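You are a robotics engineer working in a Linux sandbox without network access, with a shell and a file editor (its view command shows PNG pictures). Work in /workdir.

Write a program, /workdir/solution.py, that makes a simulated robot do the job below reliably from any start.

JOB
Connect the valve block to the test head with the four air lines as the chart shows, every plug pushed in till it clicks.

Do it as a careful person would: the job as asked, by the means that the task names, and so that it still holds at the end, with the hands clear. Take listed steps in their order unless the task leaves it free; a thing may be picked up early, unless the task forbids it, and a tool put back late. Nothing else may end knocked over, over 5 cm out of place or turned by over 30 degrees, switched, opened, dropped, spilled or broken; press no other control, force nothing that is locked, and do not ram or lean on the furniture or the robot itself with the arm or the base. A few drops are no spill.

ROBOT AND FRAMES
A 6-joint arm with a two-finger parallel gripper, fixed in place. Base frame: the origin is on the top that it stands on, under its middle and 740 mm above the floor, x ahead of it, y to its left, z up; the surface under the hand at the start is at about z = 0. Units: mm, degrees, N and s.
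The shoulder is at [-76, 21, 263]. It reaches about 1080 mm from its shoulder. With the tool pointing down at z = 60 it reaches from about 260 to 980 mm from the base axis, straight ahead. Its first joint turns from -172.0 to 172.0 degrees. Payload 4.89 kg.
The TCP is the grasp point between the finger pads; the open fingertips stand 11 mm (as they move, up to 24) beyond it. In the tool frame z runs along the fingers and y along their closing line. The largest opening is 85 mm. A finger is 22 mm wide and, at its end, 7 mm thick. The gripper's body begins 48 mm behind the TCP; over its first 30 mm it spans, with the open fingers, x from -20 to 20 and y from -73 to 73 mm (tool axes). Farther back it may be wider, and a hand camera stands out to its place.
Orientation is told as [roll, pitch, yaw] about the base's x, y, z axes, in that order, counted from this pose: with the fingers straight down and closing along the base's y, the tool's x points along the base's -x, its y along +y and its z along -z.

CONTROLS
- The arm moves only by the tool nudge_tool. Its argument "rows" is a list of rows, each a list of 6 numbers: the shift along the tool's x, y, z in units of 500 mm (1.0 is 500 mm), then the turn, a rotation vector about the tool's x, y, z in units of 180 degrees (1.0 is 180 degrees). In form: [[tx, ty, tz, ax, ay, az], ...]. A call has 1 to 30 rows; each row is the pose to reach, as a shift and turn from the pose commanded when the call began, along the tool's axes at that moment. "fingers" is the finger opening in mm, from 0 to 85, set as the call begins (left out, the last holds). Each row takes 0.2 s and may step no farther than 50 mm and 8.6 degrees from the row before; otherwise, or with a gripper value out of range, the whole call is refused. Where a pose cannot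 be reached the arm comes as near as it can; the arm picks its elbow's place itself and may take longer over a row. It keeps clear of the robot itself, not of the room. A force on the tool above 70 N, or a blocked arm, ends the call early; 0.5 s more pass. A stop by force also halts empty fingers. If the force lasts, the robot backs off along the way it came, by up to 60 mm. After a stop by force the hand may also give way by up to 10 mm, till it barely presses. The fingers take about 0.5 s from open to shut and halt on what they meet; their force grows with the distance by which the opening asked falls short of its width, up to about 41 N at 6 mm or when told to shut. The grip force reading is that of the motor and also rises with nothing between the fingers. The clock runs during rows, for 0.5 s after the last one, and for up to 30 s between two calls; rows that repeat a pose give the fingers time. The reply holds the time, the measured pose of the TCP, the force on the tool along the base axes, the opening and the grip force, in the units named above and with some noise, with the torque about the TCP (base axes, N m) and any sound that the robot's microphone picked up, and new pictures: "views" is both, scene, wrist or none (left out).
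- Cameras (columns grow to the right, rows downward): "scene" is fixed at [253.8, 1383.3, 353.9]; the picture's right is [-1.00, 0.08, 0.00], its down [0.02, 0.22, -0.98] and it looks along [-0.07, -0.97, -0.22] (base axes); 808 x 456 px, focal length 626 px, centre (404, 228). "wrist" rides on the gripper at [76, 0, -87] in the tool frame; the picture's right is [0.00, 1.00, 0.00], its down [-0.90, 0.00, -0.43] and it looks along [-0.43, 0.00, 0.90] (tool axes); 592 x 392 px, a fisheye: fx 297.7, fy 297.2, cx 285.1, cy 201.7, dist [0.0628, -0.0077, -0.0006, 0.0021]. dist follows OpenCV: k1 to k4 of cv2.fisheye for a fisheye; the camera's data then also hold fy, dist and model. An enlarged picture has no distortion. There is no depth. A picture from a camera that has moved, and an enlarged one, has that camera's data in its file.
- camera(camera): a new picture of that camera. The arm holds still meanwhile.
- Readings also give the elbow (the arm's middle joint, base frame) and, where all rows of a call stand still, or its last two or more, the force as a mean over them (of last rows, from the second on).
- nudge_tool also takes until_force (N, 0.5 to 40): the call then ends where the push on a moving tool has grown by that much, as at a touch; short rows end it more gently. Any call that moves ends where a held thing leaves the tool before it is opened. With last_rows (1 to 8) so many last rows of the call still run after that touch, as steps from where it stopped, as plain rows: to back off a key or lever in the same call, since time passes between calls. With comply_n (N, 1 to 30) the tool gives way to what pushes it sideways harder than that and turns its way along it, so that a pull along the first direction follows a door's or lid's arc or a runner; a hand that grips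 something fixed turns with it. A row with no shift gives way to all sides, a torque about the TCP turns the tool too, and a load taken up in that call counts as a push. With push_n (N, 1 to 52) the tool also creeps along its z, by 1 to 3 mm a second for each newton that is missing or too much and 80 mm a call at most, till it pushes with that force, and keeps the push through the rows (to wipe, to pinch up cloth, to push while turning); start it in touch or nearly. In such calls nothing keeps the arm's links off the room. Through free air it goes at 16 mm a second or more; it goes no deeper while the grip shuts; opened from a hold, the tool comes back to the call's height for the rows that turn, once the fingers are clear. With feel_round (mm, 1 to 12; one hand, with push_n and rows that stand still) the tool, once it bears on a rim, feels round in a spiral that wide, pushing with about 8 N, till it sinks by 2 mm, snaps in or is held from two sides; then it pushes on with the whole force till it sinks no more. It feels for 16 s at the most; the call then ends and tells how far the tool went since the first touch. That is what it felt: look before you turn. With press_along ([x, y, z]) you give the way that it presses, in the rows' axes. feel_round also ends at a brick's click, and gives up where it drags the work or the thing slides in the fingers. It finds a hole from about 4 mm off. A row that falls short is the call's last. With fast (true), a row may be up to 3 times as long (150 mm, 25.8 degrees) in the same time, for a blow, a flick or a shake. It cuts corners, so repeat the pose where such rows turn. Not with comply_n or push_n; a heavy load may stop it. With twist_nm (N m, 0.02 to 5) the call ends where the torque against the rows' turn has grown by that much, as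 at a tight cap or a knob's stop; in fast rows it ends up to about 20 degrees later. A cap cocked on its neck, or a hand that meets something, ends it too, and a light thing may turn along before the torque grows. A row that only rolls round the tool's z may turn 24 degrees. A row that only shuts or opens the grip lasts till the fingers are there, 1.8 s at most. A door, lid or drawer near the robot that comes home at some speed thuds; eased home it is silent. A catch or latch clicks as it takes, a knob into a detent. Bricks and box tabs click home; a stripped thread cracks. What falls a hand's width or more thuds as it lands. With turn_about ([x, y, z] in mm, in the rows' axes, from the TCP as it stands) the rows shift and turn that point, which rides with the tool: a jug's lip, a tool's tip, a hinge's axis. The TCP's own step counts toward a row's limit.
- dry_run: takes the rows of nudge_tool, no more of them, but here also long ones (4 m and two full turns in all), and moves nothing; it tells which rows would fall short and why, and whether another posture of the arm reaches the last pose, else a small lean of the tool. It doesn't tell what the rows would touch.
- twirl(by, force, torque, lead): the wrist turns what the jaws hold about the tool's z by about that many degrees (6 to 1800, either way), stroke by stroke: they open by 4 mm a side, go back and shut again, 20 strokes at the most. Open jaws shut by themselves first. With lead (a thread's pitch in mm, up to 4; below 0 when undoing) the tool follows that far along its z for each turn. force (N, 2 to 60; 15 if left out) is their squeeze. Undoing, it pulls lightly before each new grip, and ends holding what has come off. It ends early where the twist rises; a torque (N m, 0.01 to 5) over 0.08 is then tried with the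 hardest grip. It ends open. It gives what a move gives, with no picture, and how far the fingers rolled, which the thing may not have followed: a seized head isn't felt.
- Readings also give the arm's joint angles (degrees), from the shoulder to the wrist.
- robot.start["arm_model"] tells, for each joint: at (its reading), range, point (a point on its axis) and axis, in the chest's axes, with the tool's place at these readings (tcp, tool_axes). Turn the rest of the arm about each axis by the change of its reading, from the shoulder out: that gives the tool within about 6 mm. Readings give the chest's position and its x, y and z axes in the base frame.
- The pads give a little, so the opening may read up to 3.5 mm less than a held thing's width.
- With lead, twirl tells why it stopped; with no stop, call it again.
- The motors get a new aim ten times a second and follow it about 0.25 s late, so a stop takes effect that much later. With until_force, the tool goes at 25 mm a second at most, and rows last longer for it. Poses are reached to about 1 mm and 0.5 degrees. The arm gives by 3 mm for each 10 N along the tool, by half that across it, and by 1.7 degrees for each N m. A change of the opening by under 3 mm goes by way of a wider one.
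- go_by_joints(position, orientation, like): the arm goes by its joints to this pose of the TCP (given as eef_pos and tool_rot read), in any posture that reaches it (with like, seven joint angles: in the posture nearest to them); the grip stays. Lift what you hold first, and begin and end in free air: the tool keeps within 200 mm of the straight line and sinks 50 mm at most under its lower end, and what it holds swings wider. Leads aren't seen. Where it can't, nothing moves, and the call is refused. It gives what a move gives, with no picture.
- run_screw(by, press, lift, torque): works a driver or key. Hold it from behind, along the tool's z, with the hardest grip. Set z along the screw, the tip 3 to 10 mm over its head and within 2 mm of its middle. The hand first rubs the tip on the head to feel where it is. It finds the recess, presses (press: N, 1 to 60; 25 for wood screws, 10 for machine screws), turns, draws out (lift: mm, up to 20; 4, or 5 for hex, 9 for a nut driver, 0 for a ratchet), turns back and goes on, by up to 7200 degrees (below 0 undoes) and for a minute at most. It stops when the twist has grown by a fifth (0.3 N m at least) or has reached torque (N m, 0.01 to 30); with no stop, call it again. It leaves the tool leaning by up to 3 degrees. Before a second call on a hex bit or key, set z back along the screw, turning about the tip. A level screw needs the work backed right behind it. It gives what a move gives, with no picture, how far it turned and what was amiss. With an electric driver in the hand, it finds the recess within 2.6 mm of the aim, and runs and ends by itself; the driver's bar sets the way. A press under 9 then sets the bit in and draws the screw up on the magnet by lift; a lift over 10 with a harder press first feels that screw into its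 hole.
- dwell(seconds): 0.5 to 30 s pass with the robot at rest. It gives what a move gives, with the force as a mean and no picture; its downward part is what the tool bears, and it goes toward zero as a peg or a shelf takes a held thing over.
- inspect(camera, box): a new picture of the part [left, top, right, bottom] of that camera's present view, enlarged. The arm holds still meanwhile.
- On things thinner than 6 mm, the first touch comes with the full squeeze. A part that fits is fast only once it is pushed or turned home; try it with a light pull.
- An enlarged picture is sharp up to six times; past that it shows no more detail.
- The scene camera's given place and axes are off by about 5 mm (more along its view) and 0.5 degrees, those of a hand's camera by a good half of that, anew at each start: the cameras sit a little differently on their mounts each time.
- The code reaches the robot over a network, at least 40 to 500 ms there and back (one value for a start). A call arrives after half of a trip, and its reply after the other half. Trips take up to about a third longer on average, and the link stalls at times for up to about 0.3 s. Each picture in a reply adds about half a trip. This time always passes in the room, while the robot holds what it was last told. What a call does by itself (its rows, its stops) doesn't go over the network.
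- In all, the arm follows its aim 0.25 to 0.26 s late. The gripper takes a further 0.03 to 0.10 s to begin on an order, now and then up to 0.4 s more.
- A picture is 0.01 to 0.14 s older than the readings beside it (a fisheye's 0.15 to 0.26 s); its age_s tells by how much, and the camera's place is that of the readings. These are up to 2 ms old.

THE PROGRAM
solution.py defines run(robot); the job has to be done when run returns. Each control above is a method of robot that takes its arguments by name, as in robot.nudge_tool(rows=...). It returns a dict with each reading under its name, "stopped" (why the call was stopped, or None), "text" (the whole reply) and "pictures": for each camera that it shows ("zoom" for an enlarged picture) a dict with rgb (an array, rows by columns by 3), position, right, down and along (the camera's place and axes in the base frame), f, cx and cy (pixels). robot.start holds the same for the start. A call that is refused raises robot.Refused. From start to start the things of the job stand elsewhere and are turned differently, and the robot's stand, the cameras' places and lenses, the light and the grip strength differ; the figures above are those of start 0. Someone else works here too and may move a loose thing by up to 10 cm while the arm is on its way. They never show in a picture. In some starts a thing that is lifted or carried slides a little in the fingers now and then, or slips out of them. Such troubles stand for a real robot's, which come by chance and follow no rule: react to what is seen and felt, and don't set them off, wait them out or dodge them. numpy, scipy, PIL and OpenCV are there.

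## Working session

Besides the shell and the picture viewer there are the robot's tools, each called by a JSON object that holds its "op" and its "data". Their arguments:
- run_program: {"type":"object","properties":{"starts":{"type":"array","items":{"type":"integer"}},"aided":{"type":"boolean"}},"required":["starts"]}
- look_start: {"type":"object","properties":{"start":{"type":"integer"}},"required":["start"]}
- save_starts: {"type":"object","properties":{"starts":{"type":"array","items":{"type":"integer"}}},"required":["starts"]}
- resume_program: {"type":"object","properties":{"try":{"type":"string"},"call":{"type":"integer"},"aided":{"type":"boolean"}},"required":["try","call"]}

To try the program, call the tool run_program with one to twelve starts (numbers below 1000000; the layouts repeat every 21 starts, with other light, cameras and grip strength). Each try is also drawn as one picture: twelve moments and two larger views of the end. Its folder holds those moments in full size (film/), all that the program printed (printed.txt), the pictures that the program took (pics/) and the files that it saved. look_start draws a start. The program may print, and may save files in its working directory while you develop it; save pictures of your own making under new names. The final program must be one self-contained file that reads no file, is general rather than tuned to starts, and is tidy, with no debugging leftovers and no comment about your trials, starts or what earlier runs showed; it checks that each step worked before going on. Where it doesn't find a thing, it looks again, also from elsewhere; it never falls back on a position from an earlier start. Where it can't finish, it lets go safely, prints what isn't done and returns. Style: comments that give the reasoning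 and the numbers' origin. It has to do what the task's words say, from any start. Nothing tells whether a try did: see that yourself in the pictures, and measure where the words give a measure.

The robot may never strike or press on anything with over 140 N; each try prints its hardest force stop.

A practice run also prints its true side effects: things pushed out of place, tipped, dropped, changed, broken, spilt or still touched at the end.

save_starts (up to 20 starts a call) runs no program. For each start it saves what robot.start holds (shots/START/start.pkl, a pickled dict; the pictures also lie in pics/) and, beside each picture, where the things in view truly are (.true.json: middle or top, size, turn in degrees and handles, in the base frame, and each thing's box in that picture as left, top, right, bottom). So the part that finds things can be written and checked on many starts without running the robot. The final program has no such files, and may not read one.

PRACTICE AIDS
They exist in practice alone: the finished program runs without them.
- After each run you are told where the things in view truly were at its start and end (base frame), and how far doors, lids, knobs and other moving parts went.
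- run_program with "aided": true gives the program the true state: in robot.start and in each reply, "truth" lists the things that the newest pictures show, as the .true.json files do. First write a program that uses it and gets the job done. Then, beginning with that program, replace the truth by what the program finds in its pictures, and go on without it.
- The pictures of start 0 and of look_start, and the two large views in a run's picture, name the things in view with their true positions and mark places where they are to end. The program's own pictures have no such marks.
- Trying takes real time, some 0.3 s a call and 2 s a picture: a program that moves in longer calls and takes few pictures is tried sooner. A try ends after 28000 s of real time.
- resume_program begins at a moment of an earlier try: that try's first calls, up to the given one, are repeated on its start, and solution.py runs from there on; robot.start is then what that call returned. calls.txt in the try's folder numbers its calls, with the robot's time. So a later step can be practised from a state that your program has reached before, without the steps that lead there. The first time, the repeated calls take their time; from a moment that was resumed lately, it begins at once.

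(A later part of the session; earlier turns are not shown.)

{"op": "run_program", "data": {"starts": [105,106,107,150,109,111,113,114,116,117,120,124]}}

```text
start 105: the program ran to its end; ended at 531 s after 321 calls; force stops 0; side effects: none; picture: runs/044_start105/film.png
truly, at the start (base frame, mm): blue air line middle [126.0, 400.0, 5.0]; blue air plug middle [255.0, 645.0, 7.0], turned -26.0 degrees; blue air plug middle [-25.0, 169.0, 7.0], turned 141.0 degrees; yellow air line middle [90.0, 532.0, 4.0]; yellow air plug middle [292.0, 720.0, 7.0], turned -39.0 degrees; yellow air plug middle [-113.0, 344.0, 7.0], turned 131.0 degrees; green air line middle [178.0, 479.0, 9.0]; green air plug middle [337.0, 705.0, 8.0], turned -33.0 degrees; green air plug middle [-9.0, 277.0, 7.0], turned 134.0 degrees; red air line middle [186.0, 495.0, 5.0]; red air plug middle [432.0, 621.0, 7.0], turned 114.0 degrees; red air plug middle [-47.0, 347.0, 7.0], turned -53.0 degrees
truly, at the end (base frame, mm): blue air line middle [70.0, 415.0, 30.0]; blue air plug middle [268.0, 474.0, 40.0], turned -130.0 degrees; blue air plug middle [49.0, 255.0, 40.0], turned -135.0 degrees; yellow air line middle [56.0, 448.0, 21.0]; yellow air plug middle [240.0, 446.0, 40.0], turned 34.0 degrees; yellow air plug middle [106.0, 311.0, 40.0], turned 47.0 degrees; green air line middle [57.0, 431.0, 25.0]; green air plug middle [212.0, 418.0, 40.0], turned -137.0 degrees; green air plug middle [21.0, 227.0, 40.0], turned -135.0 degrees; red air line middle [39.0, 445.0, 21.0]; red air plug middle [184.0, 389.0, 40.0], turned 43.0 degrees; red air plug middle [78.0, 284.0, 40.0], turned 45.0 degrees
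bench [276.3 466.4   0. ] -135.13 [ 2.09 -0.52  4.59 -0.33 -0.01  0.24] {'r': (3, 5), 'g': (2, 7), 'y': (1, 4), 'b': (0, 6)}
     lean -18 room 12.0 slip [0.0, -0.0] [-0.0 10.1 -0.3 F-2] [-0.2 13.0 -0.2 F11 snap]
  t29 connect yellow 4 (360 -188 7) -2 -> True
     lean 18 room 4.8 slip [0.0, -0.0] [0.2 12.9 -0.4 F11 snap]
  t78 connect yellow 1 (-212 -160 7) 166 -> True
     lean -18 room 12.0 slip [0.0, 0.0] [0.1 11.2 -0.7 F-3] [0.3 13.5 -0.5 F8 snap]
  t121 connect red 5 (311 -143 7) -9 -> True
     lean 18 room 12.0 slip [0.0, 0.0] [0.2 12.1 0.2 F1 snap]
  t171 connect red 3 (-187 -9 7) 160 -> True
     lean -30 room 10.1 slip [0.0, 0.0] [-0.4 13.5 -0.2 F11 snap]
  t212 connect green 7 (373 -65 7) 33 -> True
     lean 18 room 12.0 slip [2.1, 0.5] [0.2 13.7 -0.9 F9 snap]
  t257 connect green 2 (-123 -174 7) 176 -> True
     lean 18 room 12.0 slip [0.0, 0.0] [0.2 12.4 -0.6 F2 snap]
  t297 connect blue 0 (-14 -233 7) -168 -> True
     by (192 -125 10) w 7.0 shift (-301 109) -60 lift 35 score -36 False
     at (142 -82 99)     grip -> None 0 []
  t338 tow blue 6 (443 20 8) seen -> None
     by (190 -126 10) w 7.0 shift (-180 0) -30 lift 35 score -39 False
     at (140 -86 100)     grip -> None 0 []
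  t363 tow blue 6 (443 20 7) seen -> None
     by (316 -58 7) w 7.0 shift (-96 -80) -60 lift 35 score 21 True
  t387 tow blue 6 (443 20 7) seen -> True
     by (282 -115 42) w 7.0 shift (23 -39) -30 lift 35 score 39 True
  t433 tow blue 6 (352 -65 9) seen -> True
     lean -30 room 7.5 slip [-0.0, 0.0] [0.3 1.7 1.5 F-0] [0.6 0.2 -2.6 F1] [0.0 9.3 1.9 F0] [0.3 13.2 1.4 F11 snap]
  t474 connect blue 6 (382 -123 7) 28 -> True
all four lines are connected as the chart shows

start 106: the program ran to its end; ended at 580 s after 347 calls; force stops 0; side effects: none; picture: runs/044_start106/film.png
truly, at the start (base frame, mm): blue air line middle [349.0, 241.0, 5.0]; blue air plug middle [624.0, 216.0, 7.0], turned 83.0 degrees; blue air plug middle [73.0, 251.0, 7.0], turned -93.0 degrees; yellow air line middle [473.0, 289.0, 4.0]; yellow air plug middle [749.0, 308.0, 7.0], turned -38.0 degrees; yellow air plug middle [196.0, 288.0, 7.0], turned -84.0 degrees; green air line middle [501.0, 209.0, 4.0]; green air plug middle [777.0, 229.0, 7.0], turned 91.0 degrees; green air plug middle [225.0, 192.0, 7.0], turned 90.0 degrees; red air line middle [322.0, 250.0, 4.0]; red air plug middle [597.0, 242.0, 7.0], turned -89.0 degrees; red air plug middle [50.0, 210.0, 7.0], turned -75.0 degrees
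truly, at the end (base frame, mm): blue air line middle [409.0, 269.0, 21.0]; blue air plug middle [575.0, 146.0, 40.0], turned -178.0 degrees; blue air plug middle [265.0, 146.0, 40.0], turned 2.0 degrees; yellow air line middle [417.0, 281.0, 22.0]; yellow air plug middle [535.0, 146.0, 40.0], turned -7.0 degrees; yellow air plug middle [345.0, 146.0, 40.0], turned -1.0 degrees; green air line middle [375.0, 274.0, 21.0]; green air plug middle [495.0, 146.0, 40.0], turned 5.0 degrees; green air plug middle [225.0, 146.0, 39.0], turned -117.0 degrees; red air line middle [370.0, 287.0, 24.0]; red air plug middle [455.0, 147.0, 40.0], turned 0.0 degrees; red air plug middle [305.0, 146.0, 40.0], turned -176.0 degrees
bench [575.2 134.9   0. ] 179.92 [ 1.89  0.47  4.92  0.06 -0.03  0.22] {'r': (3, 5), 'g': (2, 7), 'y': (1, 4), 'b': (0, 6)}
     lean -18 room 4.7 slip [0.0, 0.0] [0.5 10.5 -0.5 F-4] [0.3 12.8 -0.6 F10 snap]
  t40 connect yellow 4 (377 -153 7) -6 -> True
     lean 18 room 12.0 slip [-0.0, 0.0] [0.2 13.5 -0.3 F11 snap]
  t93 connect yellow 1 (-209 -164 7) 171 -> True
     lean -42 room 3.0 slip [0.0, 0.0] [0.3 13.1 0.0 F10 snap]
  t145 connect blue 6 (501 -116 7) -1 -> True
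     by (130 -164 4) w 7.0 shift (34 29) 60 lift 36 score 18 True
  t194 tow blue 0 (-92 -96 7) seen -> True
     lean 18 room 9.1 slip [0.0, -0.0] [0.4 13.0 -0.1 F10 snap]
  t232 connect blue 0 (-74 -111 7) 167 -> True
     lean 18 room 10.1 slip [-0.0, 0.0] [0.3 11.6 0.3 F-2] [0.1 12.5 0.1 F10 snap]
  t273 connect red 3 (-21 -149 7) -174 -> True
     lean -30 room 12.0 slip [0.0, 0.0] [0.0 10.9 -0.2 F-2] [0.1 12.8 -0.1 F9 snap]
  t318 connect red 5 (492 -109 7) 31 -> True
     by (206 -76 4) w 7.0 shift (-8 -44) -30 lift 41 score 29 True
  t372 tow green 7 (348 -57 7) seen -> True
     at (319 -114 105)     grip -> None 0 []
  t419 connect green 7 (343 -126 7) -3 -> None
     by (343 -126 7) w 14.0 shift (23 -39) 30 lift 35 score 35 True
  t429 tow green 7 (343 -126 7) seen -> True
     lean -30 room 12.0 slip [-0.0, 0.0] [-0.2 -0.0 -1.2 F0] [0.1 9.7 -2.3 F-3] [0.2 12.8 -2.1 F12 snap]
  t473 connect green 7 (374 -166 7) 0 -> True
     lean 18 room 12.0 slip [2.1, 0.4] [0.3 12.9 -1.3 F-3] [0.2 12.9 -1.2 F7] [0.2 12.9 -1.2 F5] [0.3 12.9 -1.2 F0] [-0.4 10.2 1.5 F0] [-0.2 10.1 1.3 F0] [-0.0 12.2 1.2 F15 snap]
  t528 connect green 2 (-107 -109 7) 166 -> True
all four lines are connected as the chart shows

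start 107: the program ran to its end; ended at 508 s after 269 calls; force stops 0; side effects: none; picture: runs/044_start107/film.png
truly, at the start (base frame, mm): blue air line middle [399.0, 326.0, 5.0]; blue air plug middle [662.0, 244.0, 7.0], turned -110.0 degrees; blue air plug middle [128.0, 369.0, 7.0], turned 88.0 degrees; yellow air line middle [512.0, 342.0, 4.0]; yellow air plug middle [784.0, 372.0, 7.0], turned -78.0 degrees; yellow air plug middle [241.0, 380.0, 8.0], turned 130.0 degrees; green air line middle [303.0, 256.0, 4.0]; green air plug middle [580.0, 243.0, 7.0], turned 84.0 degrees; green air plug middle [27.0, 267.0, 7.0], turned 86.0 degrees; red air line middle [491.0, 420.0, 4.0]; red air plug middle [767.0, 438.0, 7.0], turned 91.0 degrees; red air plug middle [214.0, 412.0, 7.0], turned -91.0 degrees; air line chart middle [801.0, 39.0, 133.0], turned -156.0 degrees
truly, at the end (base frame, mm): blue air line middle [408.0, 367.0, 22.0]; blue air plug middle [575.0, 246.0, 40.0], turned -176.0 degrees; blue air plug middle [265.0, 246.0, 40.0], turned -180.0 degrees; yellow air line middle [405.0, 376.0, 22.0]; yellow air plug middle [535.0, 246.0, 40.0], turned -175.0 degrees; yellow air plug middle [345.0, 246.0, 41.0], turned -17.0 degrees; green air line middle [361.0, 376.0, 19.0]; green air plug middle [495.0, 246.0, 40.0], turned -141.0 degrees; green air plug middle [225.0, 246.0, 40.0], turned -152.0 degrees; red air line middle [420.0, 372.0, 33.0]; red air plug middle [455.0, 246.0, 40.0], turned -119.0 degrees; red air plug middle [305.0, 246.0, 39.0], turned 4.0 degrees
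bench [574.8 235.7   0. ] -179.9 [ 1.81 -1.78  7.49 -0.07 -0.11  0.15] {'r': (3, 5), 'g': (2, 7), 'y': (1, 4), 'b': (0, 6)}
     by (546 -31 7) w 14.0 shift (-169 -62) -30 lift 35 score -13 True
  t34 tow green 2 (-3 -8 7) seen -> True
     lean -18 room 4.2 slip [0.0, -0.0] [-0.0 13.1 -0.8 F12 snap]
  t88 connect red 5 (358 -176 7) -2 -> True
     lean 18 room 12.0 slip [-0.0, 0.0] [0.0 12.8 -0.2 F1 snap]
  t134 connect red 3 (-168 -201 7) 175 -> True
     lean 18 room 6.1 slip [0.0, 0.0] [0.2 13.2 -0.4 F9 snap]
  t180 connect blue 0 (-103 -64 7) 175 -> True
     lean -30 room 12.0 slip [0.0, 0.0] [-0.2 13.5 -0.2 F11 snap]
  t222 connect blue 6 (455 -131 7) -7 -> True
     lean -18 room 12.0 slip [0.0, 0.0] [-0.0 8.5 0.8 F0] [-0.1 11.6 0.2 F14] [-0.2 13.7 -0.6 F27 snap]
  t271 connect yellow 4 (314 -210 7) -31 -> True
     lean 18 room 12.0 slip [0.0, 0.0] [-0.1 13.0 0.1 F12 snap]
  t322 connect yellow 1 (-224 -105 7) 165 -> True
     by (383 -85 7) w 14.0 shift (-34 -29) 0 lift 35 score 38 True
  t365 tow green 7 (383 -85 7) seen -> True
     lean 18 room 12.0 slip [0.0, 0.0] [-0.1 12.6 0.1 F13 snap]
  t415 connect green 2 (-179 -40 7) -167 -> True
     lean -30 room 12.0 slip [0.0, 0.0] [-0.2 10.3 0.1 F-2] [-0.2 13.0 0.1 F9 snap]
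  t457 connect green 7 (475 -70 7) 30 -> True
all four lines are connected as the chart shows

start 150: the program ran to its end; ended at 746 s after 457 calls; force stops 0; side effects: none; picture: runs/044_start150/film.png
truly, at the start (base frame, mm): blue air line middle [444.0, -397.0, 4.0]; blue air plug middle [676.0, -548.0, 7.0], turned -128.0 degrees; blue air plug middle [215.0, -242.0, 7.0], turned -117.0 degrees; yellow air line middle [370.0, -245.0, 4.0]; yellow air plug middle [565.0, -441.0, 7.0], turned -127.0 degrees; yellow air plug middle [174.0, -49.0, 7.0], turned 43.0 degrees; green air line middle [284.0, -422.0, 4.0]; green air plug middle [488.0, -608.0, 7.0], turned 39.0 degrees; green air plug middle [80.0, -235.0, 7.0], turned 44.0 degrees; red air line middle [376.0, -356.0, 5.0]; red air plug middle [567.0, -556.0, 7.0], turned 44.0 degrees; red air plug middle [196.0, -145.0, 7.0], turned -142.0 degrees
truly, at the end (base frame, mm): blue air line middle [369.0, -344.0, 18.0]; blue air plug middle [403.0, -550.0, 40.0], turned 142.0 degrees; blue air plug middle [185.0, -332.0, 40.0], turned 124.0 degrees; yellow air line middle [386.0, -342.0, 20.0]; yellow air plug middle [375.0, -522.0, 40.0], turned 172.0 degrees; yellow air plug middle [241.0, -388.0, 40.0], turned 133.0 degrees; green air line middle [355.0, -331.0, 29.0]; green air plug middle [349.0, -494.0, 40.0], turned -51.0 degrees; green air plug middle [156.0, -304.0, 40.0], turned 15.0 degrees; red air line middle [370.0, -319.0, 22.0]; red air plug middle [319.0, -466.0, 40.0], turned 135.0 degrees; red air plug middle [213.0, -360.0, 40.0], turned -42.0 degrees
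 heard None stop out of reach, approached as far as the arm can F (-0 1 -0) at (463 -59 253) gap 85.1
     by (334 -218 4) w 7.0 shift (-34 29) 0 lift 35 score -16 True
     t 128 heard None stop stopped in row 4: the force on the tool changed by as much a F (-0 -1 1) at (324 -221 26) gap 19.2
  t111 tow yellow 4 (485 -208 7) seen -> True
     by (367 -197 4) w 7.0 shift (-22 39) 30 lift 35 score -15 True
  t147 tow yellow 4 (453 -172 7) seen -> True
     lean 30 room 7.1 slip [-6.1, -1.9] [-0.0 -4.1 0.6 F1] [-0.5 -4.6 -2.1 F2] [0.2 1.5 3.0 F1] [-0.4 2.6 0.6 F2] [-0.5 4.4 -0.1 F2] [-0.5 8.0 -1.5 F1 snap]
  t188 connect yellow 4 (416 -98 7) 41 -> True
     lean 38 room 12.0 slip [0.0, 0.0] [-0.2 11.1 0.2 F-4] [-0.2 12.6 0.2 F9 snap]
  t254 connect red 5 (432 -143 7) -5 -> True
     lean 18 room 12.0 slip [0.0, 0.0] [0.1 10.7 0.0 F-5] [0.3 12.7 0.0 F9 snap]
  t298 connect red 3 (-173 -110 7) 165 -> True
     gap 0.0 for 14.0
     lean 26 room 12.0 slip [3.6, 1.0] [-0.6 5.2 -0.0 F2] [0.0 7.2 -0.2 F2] [0.4 11.3 -1.2 F20] [0.5 11.4 -0.9 F17] [0.6 11.2 -0.9 F0] [-1.5 12.1 1.8 F0] [-1.5 12.1 1.7 F-0]
     gap 0.0 for 14.0
  t339 connect blue 6 (349 -95 7) 8 -> False
     by (188 -186 4) w 7.0 shift (-34 29) -30 lift 40 score -5 True
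  t390 tow blue 6 (329 -32 8) seen -> True
     at (340 -149 71)     grip -> False 1 [(26, np.float64(12.0), 26.0)]
  t426 connect blue 6 (369 -148 7) 1 -> False
     lean 26 room 12.0 slip [-0.0, 0.0] [0.2 10.2 -1.1 F-1] [0.2 13.6 -0.4 F9 snap]
  t459 connect blue 6 (369 -148 7) 1 -> True
     lean 18 room 12.0 slip [0.0, -0.0] [0.4 11.0 -1.1 F-5] [0.4 11.1 -1.1 F9] [0.3 11.2 -1.1 F7] [0.3 11.1 -1.2 F0] [-0.1 9.5 0.4 F0] [-0.1 9.4 0.5 F0] [-0.1 11.4 0.3 F17 snap]
  t501 connect blue 0 (-135 -189 7) 175 -> True
     lean 18 room 12.0 slip [-0.0, 0.0] [0.4 12.9 1.4 F13 snap]
  t555 connect green 2 (-98 -30 7) -177 -> True
     by (332 -101 4) w 7.0 shift (-117 -43) 0 lift 39 score -28 True
     at (334 -163 122)     grip -> None 0 []
     by (216 -142 4) w 7.0 shift (-180 0) 0 lift 39 score -42 False
     t 628 heard None stop stopped in row 4: the force on the tool changed by as much a F (-1 0 0) at (211 -144 26) gap 18.7
  t602 tow green 7 (481 18 6) unseen -> True
     by (233 -72 49) w 7.0 shift (-320 0) 60 lift 35 score 15 True
  t657 tow green 7 (210 -18 17) seen -> True
     lean 26 room 12.0 slip [0.0, 0.0] [-0.3 12.6 -0.3 F1 snap]
  t704 connect green 7 (-105 -57 12) 165 -> True
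all four lines are connected as the chart shows

start 109: the program ran to its end; ended at 812 s after 407 calls; force stops 0; side effects: none; picture: runs/044_start109/film.png
truly, at the start (base frame, mm): blue air line middle [610.0, 317.0, 6.0]; blue air plug middle [880.0, 376.0, 7.0], turned -80.0 degrees; blue air plug middle [337.0, 272.0, 8.0], turned -157.0 degrees; yellow air line middle [415.0, 360.0, 4.0]; yellow air plug middle [689.0, 370.0, 7.0], turned 77.0 degrees; yellow air plug middle [139.0, 368.0, 7.0], turned 86.0 degrees; green air line middle [488.0, 220.0, 4.0]; green air plug middle [763.0, 198.0, 7.0], turned 76.0 degrees; green air plug middle [212.0, 243.0, 7.0], turned 82.0 degrees; red air line middle [568.0, 364.0, 5.0]; red air plug middle [838.0, 305.0, 7.0], turned 73.0 degrees; red air plug middle [294.0, 399.0, 7.0], turned -97.0 degrees; air line chart middle [919.0, -20.0, 133.0], turned -151.0 degrees
truly, at the end (base frame, mm): blue air line middle [518.0, 320.0, 24.0]; blue air plug middle [675.0, 197.0, 40.0], turned 2.0 degrees; blue air plug middle [365.0, 197.0, 40.0], turned -162.0 degrees; yellow air line middle [509.0, 329.0, 26.0]; yellow air plug middle [635.0, 196.0, 40.0], turned -25.0 degrees; yellow air plug middle [445.0, 197.0, 40.0], turned -3.0 degrees; green air line middle [471.0, 327.0, 22.0]; green air plug middle [595.0, 197.0, 40.0], turned 179.0 degrees; green air plug middle [325.0, 196.0, 40.0], turned -178.0 degrees; red air line middle [474.0, 334.0, 23.0]; red air plug middle [555.0, 196.0, 40.0], turned -2.0 degrees; red air plug middle [405.0, 196.0, 40.0], turned 1.0 degrees
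 [-0.6 -2.0 -0.0 F-1] [0.2 13.7 -0.4 F11 snap]
  t90 connect red 3 (-169 -120 7) 165 -> True
     lean -30 room 2.2 slip [0.0, 0.0] [0.2 9.2 0.9 F-0] [0.3 12.2 0.9 F9 snap]
  t136 connect blue 6 (386 -72 7) 30 -> True
     at (-103 -229 69)     grip -> False 1 [(18, np.float64(12.0), 26.0)]
  t189 connect blue 0 (-123 -231 9) 180 -> False
     gap 0.0 for 14.0
     lean 18 room 12.0 slip [5.8, 1.2] [0.6 7.1 0.7 F2] [0.2 7.1 0.2 F3] [1.2 6.7 0.5 F0] [1.0 6.6 0.7 F-0] [1.0 2.3 1.8 F-0] [0.8 2.3 1.7 F0]
     gap 0.0 for 14.0
  t220 connect blue 0 (-123 -231 8) 180 -> False
     at (-85 -50 90)     grip -> None 0 []
  t274 connect blue 0 (-12 -25 13) 105 -> None
     by (-12 -25 13) w 14.0 shift (-125 0) 0 lift 35 score 38 True
     at (48 -32 132)     grip -> None 0 []
     by (16 -110 11) w 7.0 shift (-42 -15) 30 lift 35 score 34 True
  t285 tow blue 0 (-12 -25 13) seen -> True
     t 352 heard None stop stopped in row 4: the force on the tool changed by as much a F (1 0 -0) at (-93 -81 26) gap 25.6
     lean 18 room 12.0 slip [-0.0, 0.0] [0.2 12.5 -0.8 F9 snap]
  t336 connect blue 0 (-101 -75 7) 144 -> True
     at (10 -182 69)     grip -> False 1 [(18, np.float64(11.8), 26.0)]
  t382 connect yellow 1 (-15 -183 7) -176 -> False
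     lean 18 room 12.0 slip [0.0, 0.0] [0.1 9.3 -0.3 F-2] [0.3 13.3 -0.3 F10 snap]
  t412 connect yellow 1 (-15 -184 8) -176 -> True
     lean -18 room 12.0 slip [-0.0, 0.0] [0.5 12.0 -0.2 F-3] [0.5 13.1 -0.0 F9 snap]
  t459 connect yellow 4 (448 -196 7) 11 -> True
     by (-87 -11 7) w 14.0 shift (-34 -29) 0 lift 35 score 38 True
  t515 tow green 2 (-87 -11 7) seen -> True
     by (201 -54 4) w 7.0 shift (-34 -29) -30 lift 39 score 26 True
     at (223 -92 122)     grip -> None 0 []
     by (155 -46 4) w 7.0 shift (-22 -123) 0 lift 39 score 23 True
     t 588 heard None stop stopped in row 4: the force on the tool changed by as much a F (-0 1 0) at (156 -46 24) gap 19.2
  t555 tow green 7 (427 -53 7) seen -> True
     lean -30 room 10.4 slip [0.0, -0.0] [0.6 -2.0 -0.1 F-0] [-0.5 10.3 0.7 F-3] [-0.4 13.2 -0.3 F9 snap]
  t624 connect green 7 (391 -73 7) 28 -> True
     by (172 -159 4) w 7.0 shift (34 29) 60 lift 42 score 8 True
  t676 tow green 2 (-60 6 8) seen -> True
     by (86 -134 4) w 7.0 shift (23 -39) 30 lift 35 score 34 True
  t718 tow green 2 (-55 -32 8) seen -> True
     lean 18 room 10.8 slip [0.0, -0.0] [0.2 12.7 0.4 F10 snap]
  t766 connect green 2 (-55 -109 8) 162 -> True
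all four lines are connected as the chart shows

start 111: the program ran to its end; ended at 749 s after 358 calls; force stops 0; side effects: none; picture: runs/044_start111/film.png
truly, at the start (base frame, mm): blue air line middle [353.0, -385.0, 36.0]; blue air plug middle [198.0, -572.0, 96.0], turned -66.0 degrees; blue air plug middle [402.0, -125.0, 7.0], turned 174.0 degrees; yellow air line middle [496.0, -506.0, 4.0]; yellow air plug middle [511.0, -782.0, 7.0], turned -169.0 degrees; yellow air plug middle [481.0, -230.0, 7.0], turned 1.0 degrees; green air line middle [320.0, -395.0, 4.0]; green air plug middle [350.0, -670.0, 7.0], turned -4.0 degrees; green air plug middle [291.0, -120.0, 7.0], turned 2.0 degrees; red air line middle [376.0, -513.0, 4.0]; red air plug middle [424.0, -785.0, 7.0], turned 4.0 degrees; red air plug middle [329.0, -241.0, 7.0], turned -168.0 degrees
truly, at the end (base frame, mm): blue air line middle [419.0, -413.0, 18.0]; blue air plug middle [296.0, -575.0, 40.0], turned -89.0 degrees; blue air plug middle [296.0, -265.0, 40.0], turned 86.0 degrees; yellow air line middle [426.0, -406.0, 22.0]; yellow air plug middle [296.0, -535.0, 40.0], turned 105.0 degrees; yellow air plug middle [296.0, -345.0, 40.0], turned -88.0 degrees; green air line middle [427.0, -361.0, 19.0]; green air plug middle [296.0, -495.0, 40.0], turned 88.0 degrees; green air plug middle [296.0, -225.0, 40.0], turned -73.0 degrees; red air line middle [434.0, -379.0, 24.0]; red air plug middle [296.0, -455.0, 40.0], turned -115.0 degrees; red air plug middle [296.0, -305.0, 40.0], turned 90.0 degrees
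bench [ 285.6 -575.     0. ] 90.06 [-0.55  2.07  3.18 -0.02 -0.16  0.02] {'r': (3, 5), 'g': (2, 7), 'y': (1, 4), 'b': (0, 6)}
     by (4 85 96) w 14.0 shift (-169 -62) 30 lift 39 score 27 True
  t77 tow blue 0 (4 85 96) seen -> True
     by (204 -73 4) w 7.0 shift (34 -29) -30 lift 41 score 16 True
  t149 tow red 5 (332 -45 7) seen -> True
     lean -18 room 12.0 slip [-0.0, 0.0] [-0.0 13.5 -0.2 F2 snap]
  t217 connect yellow 4 (343 -196 7) 2 -> True
     lean 18 room 12.0 slip [0.0, 0.0] [-0.1 13.5 0.5 F11 snap]
  t288 connect yellow 1 (-204 -226 8) 179 -> True
     lean 18 room 12.0 slip [-0.0, 0.0] [0.0 13.3 -0.2 F10 snap]
  t346 connect blue 0 (-169 6 7) 162 -> True
     lean -30 room 12.0 slip [-0.0, 0.0] [-0.2 9.2 0.6 F1] [-0.2 13.5 0.3 F14 snap]
  t398 connect blue 6 (430 -142 7) 17 -> True
     lean 18 room 12.0 slip [0.0, -0.0] [-0.8 -1.8 0.4 F1] [-0.3 10.4 -0.0 F-5] [-0.1 12.9 -0.1 F9 snap]
  t454 connect red 3 (-171 -131 8) -165 -> True
     lean -18 room 12.0 slip [0.0, -0.0] [-0.0 13.4 -0.4 F1 snap]
  t502 connect red 5 (499 -88 7) 10 -> True
     by (170 -32 4) w 7.0 shift (-22 -123) -60 lift 38 score 9 True
     at (180 -61 92)     grip -> None 0 []
     by (-10 -57 4) w 7.0 shift (-96 -80) -60 lift 38 score -58 False
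  t558 tow green 7 (453 -6 7) seen -> True
     by (200 -119 4) w 7.0 shift (8 -44) -30 lift 40 score 29 True
     t 634 heard None stop stopped in row 4: the force on the tool changed by as much a F (1 -0 -0) at (198 -118 24) gap 19.1
  t615 tow green 7 (327 -35 7) seen -> True
     lean -30 room 12.0 slip [0.0, 0.0] [0.0 0.4 1.6 F2] [0.0 9.4 -1.8 F1] [-0.2 13.1 -1.3 F11 snap]
  t655 connect green 7 (361 -148 7) 3 -> True
     lean 18 room 12.0 slip [0.0, 0.0] [0.2 13.6 -0.3 F10 snap]
  t708 connect green 2 (-103 -142 7) 170 -> True
all four lines are connected as the chart shows

start 113: the program ran to its end; ended at 602 s after 330 calls; force stops 0; side effects: none; picture: runs/044_start113/film.png
truly, at the start (base frame, mm): blue air line middle [515.0, 290.0, 4.0]; blue air plug middle [790.0, 290.0, 7.0], turned 87.0 degrees; blue air plug middle [250.0, 237.0, 7.0], turned 108.0 degrees; yellow air line middle [417.0, 233.0, 8.0]; yellow air plug middle [691.0, 195.0, 7.0], turned 89.0 degrees; yellow air plug middle [152.0, 308.0, 7.0], turned -112.0 degrees; green air line middle [623.0, 249.0, 4.0]; green air plug middle [899.0, 258.0, 7.0], turned 89.0 degrees; green air plug middle [351.0, 210.0, 7.0], turned 101.0 degrees; red air line middle [679.0, 337.0, 4.0]; red air plug middle [955.0, 350.0, 7.0], turned 89.0 degrees; red air plug middle [403.0, 325.0, 7.0], turned -86.0 degrees
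truly, at the end (base frame, mm): blue air line middle [561.0, 319.0, 19.0]; blue air plug middle [725.0, 196.0, 40.0], turned -178.0 degrees; blue air plug middle [416.0, 196.0, 40.0], turned 47.0 degrees; yellow air line middle [554.0, 326.0, 23.0]; yellow air plug middle [685.0, 196.0, 40.0], turned 2.0 degrees; yellow air plug middle [494.0, 197.0, 40.0], turned -176.0 degrees; green air line middle [520.0, 324.0, 23.0]; green air plug middle [645.0, 196.0, 40.0], turned 1.0 degrees; green air plug middle [375.0, 196.0, 40.0], turned 0.0 degrees; red air line middle [532.0, 338.0, 25.0]; red air plug middle [605.0, 196.0, 40.0], turned -3.0 degrees; red air plug middle [455.0, 196.0, 40.0], turned 0.0 degrees
bench [724.8 185.6   0. ] -179.91 [ 4.65 -0.53 -0.5  -0.12  0.38 -0.22] {'r': (3, 5), 'g': (2, 7), 'y': (1, 4), 'b': (0, 6)}
     by (494 -95 4) w 7.0 shift (-180 0) 30 lift 39 score 0 True
  t30 tow yellow 1 (36 -11 8) seen -> True
     by (263 -54 4) w 7.0 shift (61 -51) -30 lift 35 score 6 True
  t83 tow green 7 (371 -26 7) seen -> True
     at (295 -132 105)     grip -> None 0 []
  t129 connect red 5 (320 -140 7) 2 -> None
     by (320 -140 7) w 14.0 shift (8 -44) 0 lift 35 score 38 True
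  t140 tow red 5 (320 -140 7) seen -> True
     lean -18 room 12.0 slip [0.0, -0.0] [0.0 13.4 -0.7 F11 snap]
  t179 connect red 5 (329 -190 7) -3 -> True
     lean 18 room 12.0 slip [-0.0, -0.0] [-0.3 13.2 -0.4 F1 snap]
  t224 connect red 3 (-172 -167 7) 169 -> True
     lean -30 room 12.0 slip [-0.0, 0.0] [-0.3 -2.0 0.0 F0] [-0.2 12.8 0.3 F9 snap]
  t267 connect blue 6 (475 -53 7) 22 -> True
     by (-103 -88 7) w 14.0 shift (-8 -44) 0 lift 35 score 28 True
  t310 tow blue 0 (-103 -88 7) seen -> True
     lean 18 room 12.0 slip [0.0, 0.0] [-0.0 9.2 -0.1 F0] [-0.2 13.4 0.0 F12 snap]
  t342 connect blue 0 (-116 -143 7) 162 -> True
     by (376 -274 -2) w 14.0 shift (40 69) 0 lift 43 score 35 True
  t384 tow green 7 (376 -274 -2) seen -> True
     lean -18 room 12.0 slip [-0.0, 0.0] [-0.1 10.6 -1.3 F-3] [0.0 12.6 -0.8 F10 snap]
  t431 connect yellow 4 (395 -67 8) 10 -> True
     lean 18 room 12.0 slip [0.0, -0.0] [-0.0 9.4 -0.0 F-0] [-0.1 13.5 0.1 F9 snap]
  t477 connect yellow 1 (-143 23 8) 147 -> True
     lean -30 room 12.0 slip [-0.0, 0.0] [-0.7 13.4 0.1 F9 snap]
  t519 connect green 7 (401 -191 7) -17 -> True
     lean 18 room 12.0 slip [-0.0, 0.0] [0.1 10.3 0.1 F-2] [-0.2 12.4 0.4 F10 snap]
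  t562 connect green 2 (-91 -62 7) 156 -> True
all four lines are connected as the chart shows

start 114: the program ran to its end; ended at 1104 s after 544 calls; force stops 0; side effects: none; picture: runs/044_start114/film.png
truly, at the start (base frame, mm): blue air line middle [411.0, 219.0, 10.0]; blue air plug middle [683.0, 191.0, 7.0], turned 75.0 degrees; blue air plug middle [138.0, 197.0, 8.0], turned -110.0 degrees; yellow air line middle [520.0, 389.0, 4.0]; yellow air plug middle [797.0, 382.0, 7.0], turned -84.0 degrees; yellow air plug middle [244.0, 397.0, 7.0], turned 87.0 degrees; green air line middle [364.0, 221.0, 8.0]; green air plug middle [638.0, 228.0, 8.0], turned -170.0 degrees; green air plug middle [94.0, 179.0, 7.0], turned 97.0 degrees; red air line middle [488.0, 242.0, 4.0]; red air plug middle [764.0, 261.0, 7.0], turned 92.0 degrees; red air plug middle [212.0, 225.0, 7.0], turned -68.0 degrees
truly, at the end (base frame, mm): blue air line middle [435.0, 300.0, 24.0]; blue air plug middle [574.0, 197.0, 40.0], turned -171.0 degrees; blue air plug middle [265.0, 196.0, 40.0], turned -1.0 degrees; yellow air line middle [442.0, 332.0, 20.0]; yellow air plug middle [535.0, 196.0, 40.0], turned -42.0 degrees; yellow air plug middle [345.0, 196.0, 40.0], turned 4.0 degrees; green air line middle [404.0, 298.0, 21.0]; green air plug middle [496.0, 196.0, 40.0], turned 177.0 degrees; green air plug middle [225.0, 196.0, 40.0], turned 179.0 degrees; red air line middle [376.0, 337.0, 21.0]; red air plug middle [455.0, 196.0, 40.0], turned 0.0 degrees; red air plug middle [305.0, 196.0, 40.0], turned 2.0 degrees
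p stopped in row 4: the force on the tool changed by as much a F (0 1 0) at (10 -87 24) gap 19.0
  t229 tow red 5 (354 -70 7) seen -> True
     lean -18 room 12.0 slip [0.0, -0.0] [-0.5 9.6 0.7 F1] [-0.5 13.7 0.5 F16 snap]
  t284 connect red 5 (295 -86 7) 24 -> True
     lean 18 room 12.0 slip [0.0, 0.0] [0.0 12.7 0.3 F0 snap]
  t344 connect red 3 (-180 -107 7) 163 -> True
     lean 18 room 12.0 slip [-0.0, 0.0] [-0.3 9.4 -0.4 F-2] [-0.3 12.4 -0.5 F10 snap]
  t399 connect blue 0 (-107 -7 7) 166 -> True
     by (102 -120 4) w 7.0 shift (-125 0) -30 lift 38 score -32 True
  t457 tow blue 6 (445 -10 8) seen -> True
     by (61 -119 25) w 7.0 shift (-80 0) -60 lift 35 score -61 False
  t505 tow blue 6 (373 -40 8) seen -> True
     by (70 -121 16) w 7.0 shift (-80 0) -60 lift 35 score -51 False
     at (71 -119 83)     grip -> False 1 [(-32, np.float64(0.9), 19.0)]
  t548 tow blue 6 (372 -50 8) seen -> False
     lean 18 room 12.0 slip [0.0, 0.0] [-0.1 12.7 0.2 F13 snap]
  t578 connect green 2 (-139 -142 7) -176 -> True
     by (97 -118 31) w 7.0 shift (-75 -27) -60 lift 35 score -6 True
  t621 tow blue 6 (422 -36 7) seen -> True
  t672 tow green 7 (372 -119 7) seen -> None
     by (43 -159 26) w 7.0 shift (-80 0) -30 lift 35 score -43 True
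  t672 tow blue 6 (342 -115 7) seen -> True
     by (255 -145 11) w 7.0 shift (0 0) -30 lift 35 score 23 True
     at (280 -128 108)     grip -> None 0 []
  t721 tow green 7 (320 -125 7) seen -> None
     by (6 -163 42) w 7.0 shift (61 51) 30 lift 35 score 7 True
  t739 tow blue 6 (301 -118 7) seen -> True
     by (405 -176 7) w 14.0 shift (-22 39) -30 lift 35 score 28 True
  t778 tow green 7 (405 -176 7) seen -> True
     by (85 -145 18) w 7.0 shift (-117 43) -60 lift 35 score -18 True
     at (91 -150 85)     grip -> False 1 [(27, np.float64(1.5), 19.0)]
  t823 tow blue 6 (386 -109 7) seen -> False
     by (72 -142 25) w 7.0 shift (-125 0) -30 lift 35 score -7 True
  t863 tow blue 6 (386 -109 7) seen -> True
     by (361 -142 7) w 14.0 shift (23 -39) -30 lift 35 score 30 True
  t915 tow green 7 (361 -142 7) seen -> True
     by (387 -184 7) w 14.0 shift (-61 51) -30 lift 35 score 31 True
  t962 tow green 7 (387 -184 7) seen -> True
     lean -30 room 2.1 slip [0.0, -0.0] [-0.7 8.8 -1.3 F2] [-0.3 13.2 -1.0 F14 snap]
  t1010 connect green 7 (380 -137 7) 11 -> True
     lean -30 room 12.0 slip [0.0, -0.0] [-0.1 13.4 -0.2 F16 snap]
  t1057 connect blue 6 (397 -145 7) -10 -> True
all four lines are connected as the chart shows

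start 116: the program ran to its end; ended at 521 s after 278 calls; force stops 0; side effects: none; picture: runs/044_start116/film.png
truly, at the start (base frame, mm): blue air line middle [472.0, 314.0, 4.0]; blue air plug middle [748.0, 307.0, 7.0], turned 85.0 degrees; blue air plug middle [195.0, 322.0, 7.0], turned 87.0 degrees; yellow air line middle [345.0, 448.0, 4.0]; yellow air plug middle [622.0, 448.0, 7.0], turned -82.0 degrees; yellow air plug middle [69.0, 449.0, 7.0], turned 88.0 degrees; green air line middle [449.0, 262.0, 4.0]; green air plug middle [724.0, 239.0, 7.0], turned 77.0 degrees; green air plug middle [173.0, 287.0, 7.0], turned 82.0 degrees; red air line middle [454.0, 421.0, 4.0]; red air plug middle [730.0, 426.0, 7.0], turned 88.0 degrees; red air plug middle [177.0, 417.0, 7.0], turned -88.0 degrees
truly, at the end (base frame, mm): blue air line middle [413.0, 369.0, 21.0]; blue air plug middle [575.0, 246.0, 40.0], turned -179.0 degrees; blue air plug middle [265.0, 246.0, 40.0], turned 11.0 degrees; yellow air line middle [420.0, 382.0, 23.0]; yellow air plug middle [535.0, 246.0, 40.0], turned -31.0 degrees; yellow air plug middle [345.0, 246.0, 40.0], turned 3.0 degrees; green air line middle [379.0, 371.0, 23.0]; green air plug middle [495.0, 246.0, 40.0], turned 3.0 degrees; green air plug middle [225.0, 247.0, 39.0], turned -4.0 degrees; red air line middle [374.0, 387.0, 23.0]; red air plug middle [455.0, 246.0, 40.0], turned -1.0 degrees; red air plug middle [305.0, 246.0, 40.0], turned 0.0 degrees
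bench [575.1 235.6   0. ] -179.97 [-1.15 -1.42  1.57 -0.07  0.02  0.08] {'r': (3, 5), 'g': (2, 7), 'y': (1, 4), 'b': (0, 6)}
     lean 18 room 2.9 slip [0.0, 0.0] [-0.1 13.8 -0.2 F12 snap]
  t34 connect yellow 1 (-45 -213 7) 180 -> True
     t 93 heard None stop stopped in row 4: the force on the tool changed by as much a F (-0 -0 0) at (471 -223 26) gap 25.4
     lean -18 room 12.0 slip [0.0, 0.0] [0.1 9.8 -0.6 F-0] [0.1 13.9 -0.1 F9 snap]
  t77 connect yellow 4 (480 -219 7) 1 -> True
     at (375 -184 69)     grip -> False 1 [(-18, np.float64(12.0), 26.0)]
  t132 connect red 5 (396 -181 7) 1 -> False
     lean -18 room 12.0 slip [0.0, -0.0] [0.2 13.7 -0.8 F0 snap]
  t161 connect red 5 (395 -181 7) 1 -> True
     lean 18 room 12.0 slip [-0.0, 0.0] [0.2 13.1 -0.1 F10 snap]
  t209 connect red 3 (-155 -187 7) 166 -> True
     t 269 heard None stop stopped in row 4: the force on the tool changed by as much a F (-0 0 0) at (367 -87 26) gap 25.6
     lean -30 room 7.9 slip [0.0, 0.0] [0.1 13.9 0.0 F-0 snap]
  t254 connect blue 6 (377 -86 7) -2 -> True
     lean 18 room 12.0 slip [0.0, 0.0] [0.1 13.1 -0.1 F12 snap]
  t303 connect blue 0 (-141 -66 7) 160 -> True
     by (172 -40 4) w 7.0 shift (-23 -39) -30 lift 39 score 26 True
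  t344 tow green 7 (399 -51 7) seen -> True
     lean 18 room 12.0 slip [0.0, 0.0] [0.0 12.0 -2.0 F-5] [0.0 12.4 -0.9 F9] [0.2 12.4 -0.8 F8] [0.1 12.4 -0.9 F0] [0.9 8.4 0.7 F0] [0.6 8.5 0.6 F0] [0.2 13.5 -1.5 F16 snap]
  t396 connect green 2 (-152 28 9) 164 -> True
     lean -30 room 12.0 slip [0.0, -0.0] [0.1 0.7 -0.3 F0] [-0.0 10.6 -2.0 F-2] [0.0 12.3 -1.9 F9 snap]
  t463 connect green 7 (473 -104 7) 17 -> True
all four lines are connected as the chart shows

start 117: the program ran to its end; ended at 567 s after 275 calls; force stops 0; side effects: none; picture: runs/044_start117/film.png
truly, at the start (base frame, mm): blue air line middle [533.0, 379.0, 7.0]; blue air plug middle [794.0, 454.0, 7.0], turned 115.0 degrees; blue air plug middle [261.0, 342.0, 7.0], turned -84.0 degrees; yellow air line middle [502.0, 342.0, 5.0]; yellow air plug middle [776.0, 361.0, 7.0], turned -93.0 degrees; yellow air plug middle [246.0, 257.0, 7.0], turned 133.0 degrees; green air line middle [375.0, 307.0, 4.0]; green air plug middle [652.0, 304.0, 7.0], turned 80.0 degrees; green air plug middle [99.0, 311.0, 7.0], turned 87.0 degrees; red air line middle [436.0, 382.0, 7.0]; red air plug middle [711.0, 374.0, 7.0], turned -93.0 degrees; red air plug middle [162.0, 416.0, 7.0], turned 81.0 degrees; air line chart middle [812.0, 27.0, 133.0], turned -152.0 degrees
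truly, at the end (base frame, mm): blue air line middle [402.0, 368.0, 23.0]; blue air plug middle [574.0, 247.0, 40.0], turned -1.0 degrees; blue air plug middle [265.0, 246.0, 40.0], turned 10.0 degrees; yellow air line middle [407.0, 380.0, 23.0]; yellow air plug middle [535.0, 247.0, 40.0], turned 167.0 degrees; yellow air plug middle [345.0, 246.0, 40.0], turned 0.0 degrees; green air line middle [373.0, 375.0, 20.0]; green air plug middle [495.0, 246.0, 40.0], turned 176.0 degrees; green air plug middle [225.0, 246.0, 40.0], turned 0.0 degrees; red air line middle [390.0, 383.0, 24.0]; red air plug middle [455.0, 246.0, 40.0], turned -179.0 degrees; red air plug middle [305.0, 246.0, 40.0], turned 45.0 degrees
bench [574.9 235.4   0. ] -179.92 [ 2.68 -0.53  4.83  0.27  0.12 -0.18] {'r': (3, 5), 'g': (2, 7), 'y': (1, 4), 'b': (0, 6)}
     by (268 -57 7) w 7.0 shift (40 -69) -30 lift 35 score 0 True
  t40 tow yellow 4 (328 -23 7) seen -> True
     lean -18 room 12.0 slip [0.0, -0.0] [0.2 12.6 -0.5 F1 snap]
  t88 connect red 5 (410 -180 7) -10 -> True
     lean 18 room 12.0 slip [0.0, -0.0] [0.2 12.8 -0.4 F9 snap]
  t140 connect blue 0 (-229 -216 7) -154 -> True
     lean -30 room 3.2 slip [-0.0, 0.0] [-0.1 10.1 0.4 F-4] [-0.1 13.0 0.4 F11 snap]
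  t200 connect blue 6 (328 -109 7) 44 -> True
     by (176 -243 4) w 7.0 shift (31 177) -60 lift 100 score -35 True
  t261 tow red 3 (120 -349 -163) unseen -> True
     lean 18 room 12.0 slip [0.0, 0.0] [-0.1 13.4 0.2 F12 snap]
  t311 connect red 3 (-113 -164 7) 175 -> True
     lean -30 room 12.0 slip [0.0, -0.0] [-0.1 8.6 0.5 F2] [-0.1 12.6 0.2 F14 snap]
  t361 connect green 7 (475 -76 7) -5 -> True
     t 432 heard None stop stopped in row 4: the force on the tool changed by as much a F (1 1 2) at (-129 -95 26) gap 25.6
     lean 18 room 12.0 slip [2.8, 0.6] [-1.0 3.4 -0.8 F0] [0.2 14.9 -1.3 F9 snap]
  t416 connect yellow 1 (-138 -95 8) 178 -> True
     lean -18 room 12.0 slip [0.0, 0.0] [-0.0 12.7 -0.1 F1 snap]
  t466 connect yellow 4 (437 -141 7) 4 -> True
     lean 18 room 12.0 slip [0.0, 0.0] [0.2 10.9 0.1 F-4] [0.2 13.2 -0.2 F10 snap]
  t517 connect green 2 (-103 -55 7) 164 -> True
all four lines are connected as the chart shows

start 120: the program ran to its end; ended at 530 s after 304 calls; force stops 0; side effects: none; picture: runs/044_start120/film.png
truly, at the start (base frame, mm): blue air line middle [145.0, 357.0, 4.0]; blue air plug middle [338.0, 556.0, 7.0], turned 133.0 degrees; blue air plug middle [-47.0, 159.0, 7.0], turned 134.0 degrees; yellow air line middle [56.0, 520.0, 4.0]; yellow air plug middle [245.0, 722.0, 7.0], turned -36.0 degrees; yellow air plug middle [-134.0, 319.0, 7.0], turned 135.0 degrees; green air line middle [167.0, 442.0, 4.0]; green air plug middle [370.0, 630.0, 7.0], turned 125.0 degrees; green air plug middle [-36.0, 254.0, 7.0], turned 130.0 degrees; red air line middle [87.0, 494.0, 4.0]; red air plug middle [277.0, 695.0, 7.0], turned 134.0 degrees; red air plug middle [-104.0, 294.0, 7.0], turned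 -43.0 degrees
truly, at the end (base frame, mm): blue air line middle [66.0, 447.0, 19.0]; blue air plug middle [268.0, 475.0, 40.0], turned -21.0 degrees; blue air plug middle [49.0, 255.0, 40.0], turned -132.0 degrees; yellow air line middle [59.0, 452.0, 22.0]; yellow air plug middle [240.0, 446.0, 40.0], turned -127.0 degrees; yellow air plug middle [105.0, 311.0, 40.0], turned 46.0 degrees; green air line middle [33.0, 420.0, 19.0]; green air plug middle [211.0, 418.0, 40.0], turned -130.0 degrees; green air plug middle [21.0, 227.0, 40.0], turned -142.0 degrees; red air line middle [27.0, 432.0, 24.0]; red air plug middle [184.0, 389.0, 40.0], turned 43.0 degrees; red air plug middle [77.0, 283.0, 40.0], turned 46.0 degrees
bench [275.3 467.1   0. ] -134.82 [ 0.5  -0.63 -5.05 -0.1  -0.09  0.  ] {'r': (3, 5), 'g': (2, 7), 'y': (1, 4), 'b': (0, 6)}
     lean -18 room 8.7 slip [-0.0, 0.0] [0.1 1.4 -0.3 F1] [0.4 13.1 -1.3 F-0 snap]
  t34 connect yellow 4 (392 -186 7) 1 -> True
     lean 18 room 8.3 slip [-0.0, 0.0] [0.1 13.2 1.1 F12 snap]
  t90 connect yellow 1 (-198 -194 7) 168 -> True
     lean -18 room 12.0 slip [-2.0, 0.1] [0.5 -2.0 -0.2 F-1] [-0.1 -1.7 0.5 F1] [0.9 7.2 -2.4 F0] [0.8 11.1 -2.0 F20 snap]
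  t135 connect red 5 (388 -147 7) 1 -> True
     lean 18 room 12.0 slip [-0.0, 0.0] [-0.2 12.9 -0.2 F-0 snap]
  t191 connect red 3 (-171 -156 7) 169 -> True
     by (217 -76 4) w 7.0 shift (-14 -79) 0 lift 40 score 30 True
     t 260 heard None stop stopped in row 4: the force on the tool changed by as much a F (-0 -1 0) at (213 -77 26) gap 19.4
  t236 tow green 7 (368 -70 7) seen -> True
     lean -30 room 12.0 slip [-0.0, 0.0] [-0.0 -1.7 -0.4 F-1] [0.0 12.3 1.1 F1 snap]
  t289 connect green 7 (357 -129 7) 6 -> True
     lean 18 room 12.0 slip [0.0, 0.0] [-0.1 10.3 -0.7 F-3] [-0.1 12.3 -0.7 F9 snap]
  t337 connect green 2 (-97 -66 7) 157 -> True
     lean 18 room 12.0 slip [-0.0, 0.0] [0.0 11.3 0.1 F-2] [-0.1 13.0 0.2 F9 snap]
  t382 connect blue 0 (-104 -19 7) -178 -> True
     by (239 -124 4) w 7.0 shift (-34 -29) -60 lift 35 score 23 True
     t 452 heard None stop stopped in row 4: the force on the tool changed by as much a F (0 -0 0) at (228 -126 24) gap 19.0
  t429 tow blue 6 (440 -5 7) seen -> True
     lean -30 room 12.0 slip [0.0, -0.0] [-0.4 10.1 0.8 F-3] [-0.2 12.6 0.8 F10 snap]
  t478 connect blue 6 (440 -140 7) 9 -> True
all four lines are connected as the chart shows

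start 124: the program ran to its end; ended at 605 s after 321 calls; force stops 0; side effects: none; picture: runs/044_start124/film.png
truly, at the start (base frame, mm): blue air line middle [430.0, -480.0, 4.0]; blue air plug middle [456.0, -755.0, 7.0], turned 1.0 degrees; blue air plug middle [376.0, -211.0, 7.0], turned 16.0 degrees; yellow air line middle [332.0, -382.0, 31.0]; yellow air plug middle [209.0, -580.0, 129.0], turned -64.0 degrees; yellow air plug middle [355.0, -121.0, 7.0], turned -178.0 degrees; green air line middle [363.0, -469.0, 7.0]; green air plug middle [409.0, -742.0, 7.0], turned 8.0 degrees; green air plug middle [325.0, -195.0, 7.0], turned -175.0 degrees; red air line middle [452.0, -355.0, 4.0]; red air plug middle [508.0, -626.0, 7.0], turned 10.0 degrees; red air plug middle [391.0, -86.0, 7.0], turned 0.0 degrees
truly, at the end (base frame, mm): blue air line middle [415.0, -413.0, 18.0]; blue air plug middle [295.0, -575.0, 40.0], turned -102.0 degrees; blue air plug middle [295.0, -265.0, 40.0], turned 89.0 degrees; yellow air line middle [424.0, -406.0, 26.0]; yellow air plug middle [295.0, -535.0, 40.0], turned -90.0 degrees; yellow air plug middle [295.0, -345.0, 40.0], turned -90.0 degrees; green air line middle [422.0, -355.0, 21.0]; green air plug middle [295.0, -495.0, 40.0], turned -90.0 degrees; green air plug middle [295.0, -225.0, 40.0], turned -87.0 degrees; red air line middle [435.0, -369.0, 22.0]; red air plug middle [295.0, -455.0, 40.0], turned -110.0 degrees; red air plug middle [295.0, -305.0, 40.0], turned -89.0 degrees
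bench [ 284.7 -575.1    0. ] 90.14 [-0.06  2.27 -1.55  0.01  0.41  0.05] {'r': (3, 5), 'g': (2, 7), 'y': (1, 4), 'b': (0, 6)}
     lean 18 room 12.0 slip [0.0, 0.0] [0.2 10.5 0.7 F-3] [0.3 12.5 0.5 F9 snap]
  t50 connect yellow 1 (-4 74 128) 124 -> True
     by (347 -57 9) w 7.0 shift (61 -51) 0 lift 35 score 15 True
  t93 tow green 7 (388 -33 7) seen -> True
     lean 18 room 12.0 slip [-0.0, 0.0] [0.4 13.1 0.0 F1 snap]
  t143 connect red 3 (-50 -223 7) -167 -> True
     lean -18 room 12.0 slip [-0.0, -0.0] [0.3 12.7 -0.1 F1 snap]
  t182 connect red 5 (535 -91 7) 34 -> True
     by (439 -53 4) w 7.0 shift (-14 -79) -30 lift 35 score 25 True
  t229 tow yellow 4 (486 -38 7) seen -> True
     lean -18 room 12.0 slip [0.0, 0.0] [0.5 12.5 -0.5 F12 snap]
  t288 connect yellow 4 (472 -122 7) 14 -> True
     by (362 -93 7) w 14.0 shift (8 -44) 0 lift 35 score 23 True
  t336 tow blue 6 (362 -93 7) seen -> True
     lean 18 room 12.0 slip [-0.0, -0.0] [0.3 13.1 -0.4 F9 snap]
  t384 connect blue 0 (-174 -171 7) -176 -> True
     by (424 -124 7) w 14.0 shift (-8 -44) -30 lift 35 score 33 True
  t430 tow blue 6 (424 -124 7) seen -> True
     lean -30 room 1.1 slip [0.0, -0.0] [0.4 9.1 0.2 F0] [0.3 12.9 0.1 F15 snap]
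  t475 connect blue 6 (424 -142 7) 6 -> True
     lean 18 room 12.0 slip [-3.4, -0.7] [0.4 6.8 -0.5 F-4] [0.2 9.3 -0.5 F16 snap]
  t519 connect green 2 (-45 -132 7) 164 -> True
     lean -30 room 12.0 slip [0.0, 0.0] [0.1 12.9 -0.2 F12 snap]
  t558 connect green 7 (496 -118 7) 16 -> True
all four lines are connected as the chart shows
```

```bash
cd /workdir && ls runs/044_start116 && grep -n "" runs/044_start116/calls.txt | sed -n 78,112p | cut -c1-260
```

```text
calls.txt
film
film.png
log.pkl
pics
printed.txt
solution.py
78:78 135.3 s dry_run
79:79 139.1 s nudge_tool
80:80 139.9 s dry_run
81:81 141.7 s nudge_tool
82:82 143.0 s dry_run
83:83 143.3 s dry_run
84:84 145.0 s nudge_tool
85:85 146.0 s nudge_tool
86:86 147.6 s nudge_tool
87:87 148.9 s nudge_tool
88:88 150.0 s nudge_tool
89:89 150.3 s dry_run
90:90 154.1 s nudge_tool
91:91 154.9 s dry_run
92:92 157.7 s nudge_tool
93:93 158.4 s dry_run
94:94 161.2 s nudge_tool
95:95 164.4 s dry_run
96:96 168.2 s nudge_tool
97:97 168.9 s dry_run
98:98 170.7 s nudge_tool
99:99 171.8 s dry_run
100:100 172.2 s dry_run
101:101 173.3 s nudge_tool
102:102 174.3 s nudge_tool
103:103 175.8 s nudge_tool
104:104 177.3 s nudge_tool
105:105 182.3 s nudge_tool
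106:106 183.7 s nudge_tool
107:107 184.1 s inspect
108:108 185.2 s nudge_tool
109:109 186.2 s nudge_tool
110:110 191.4 s nudge_tool
111:111 192.9 s nudge_tool
112:112 193.9 s nudge_tool
```

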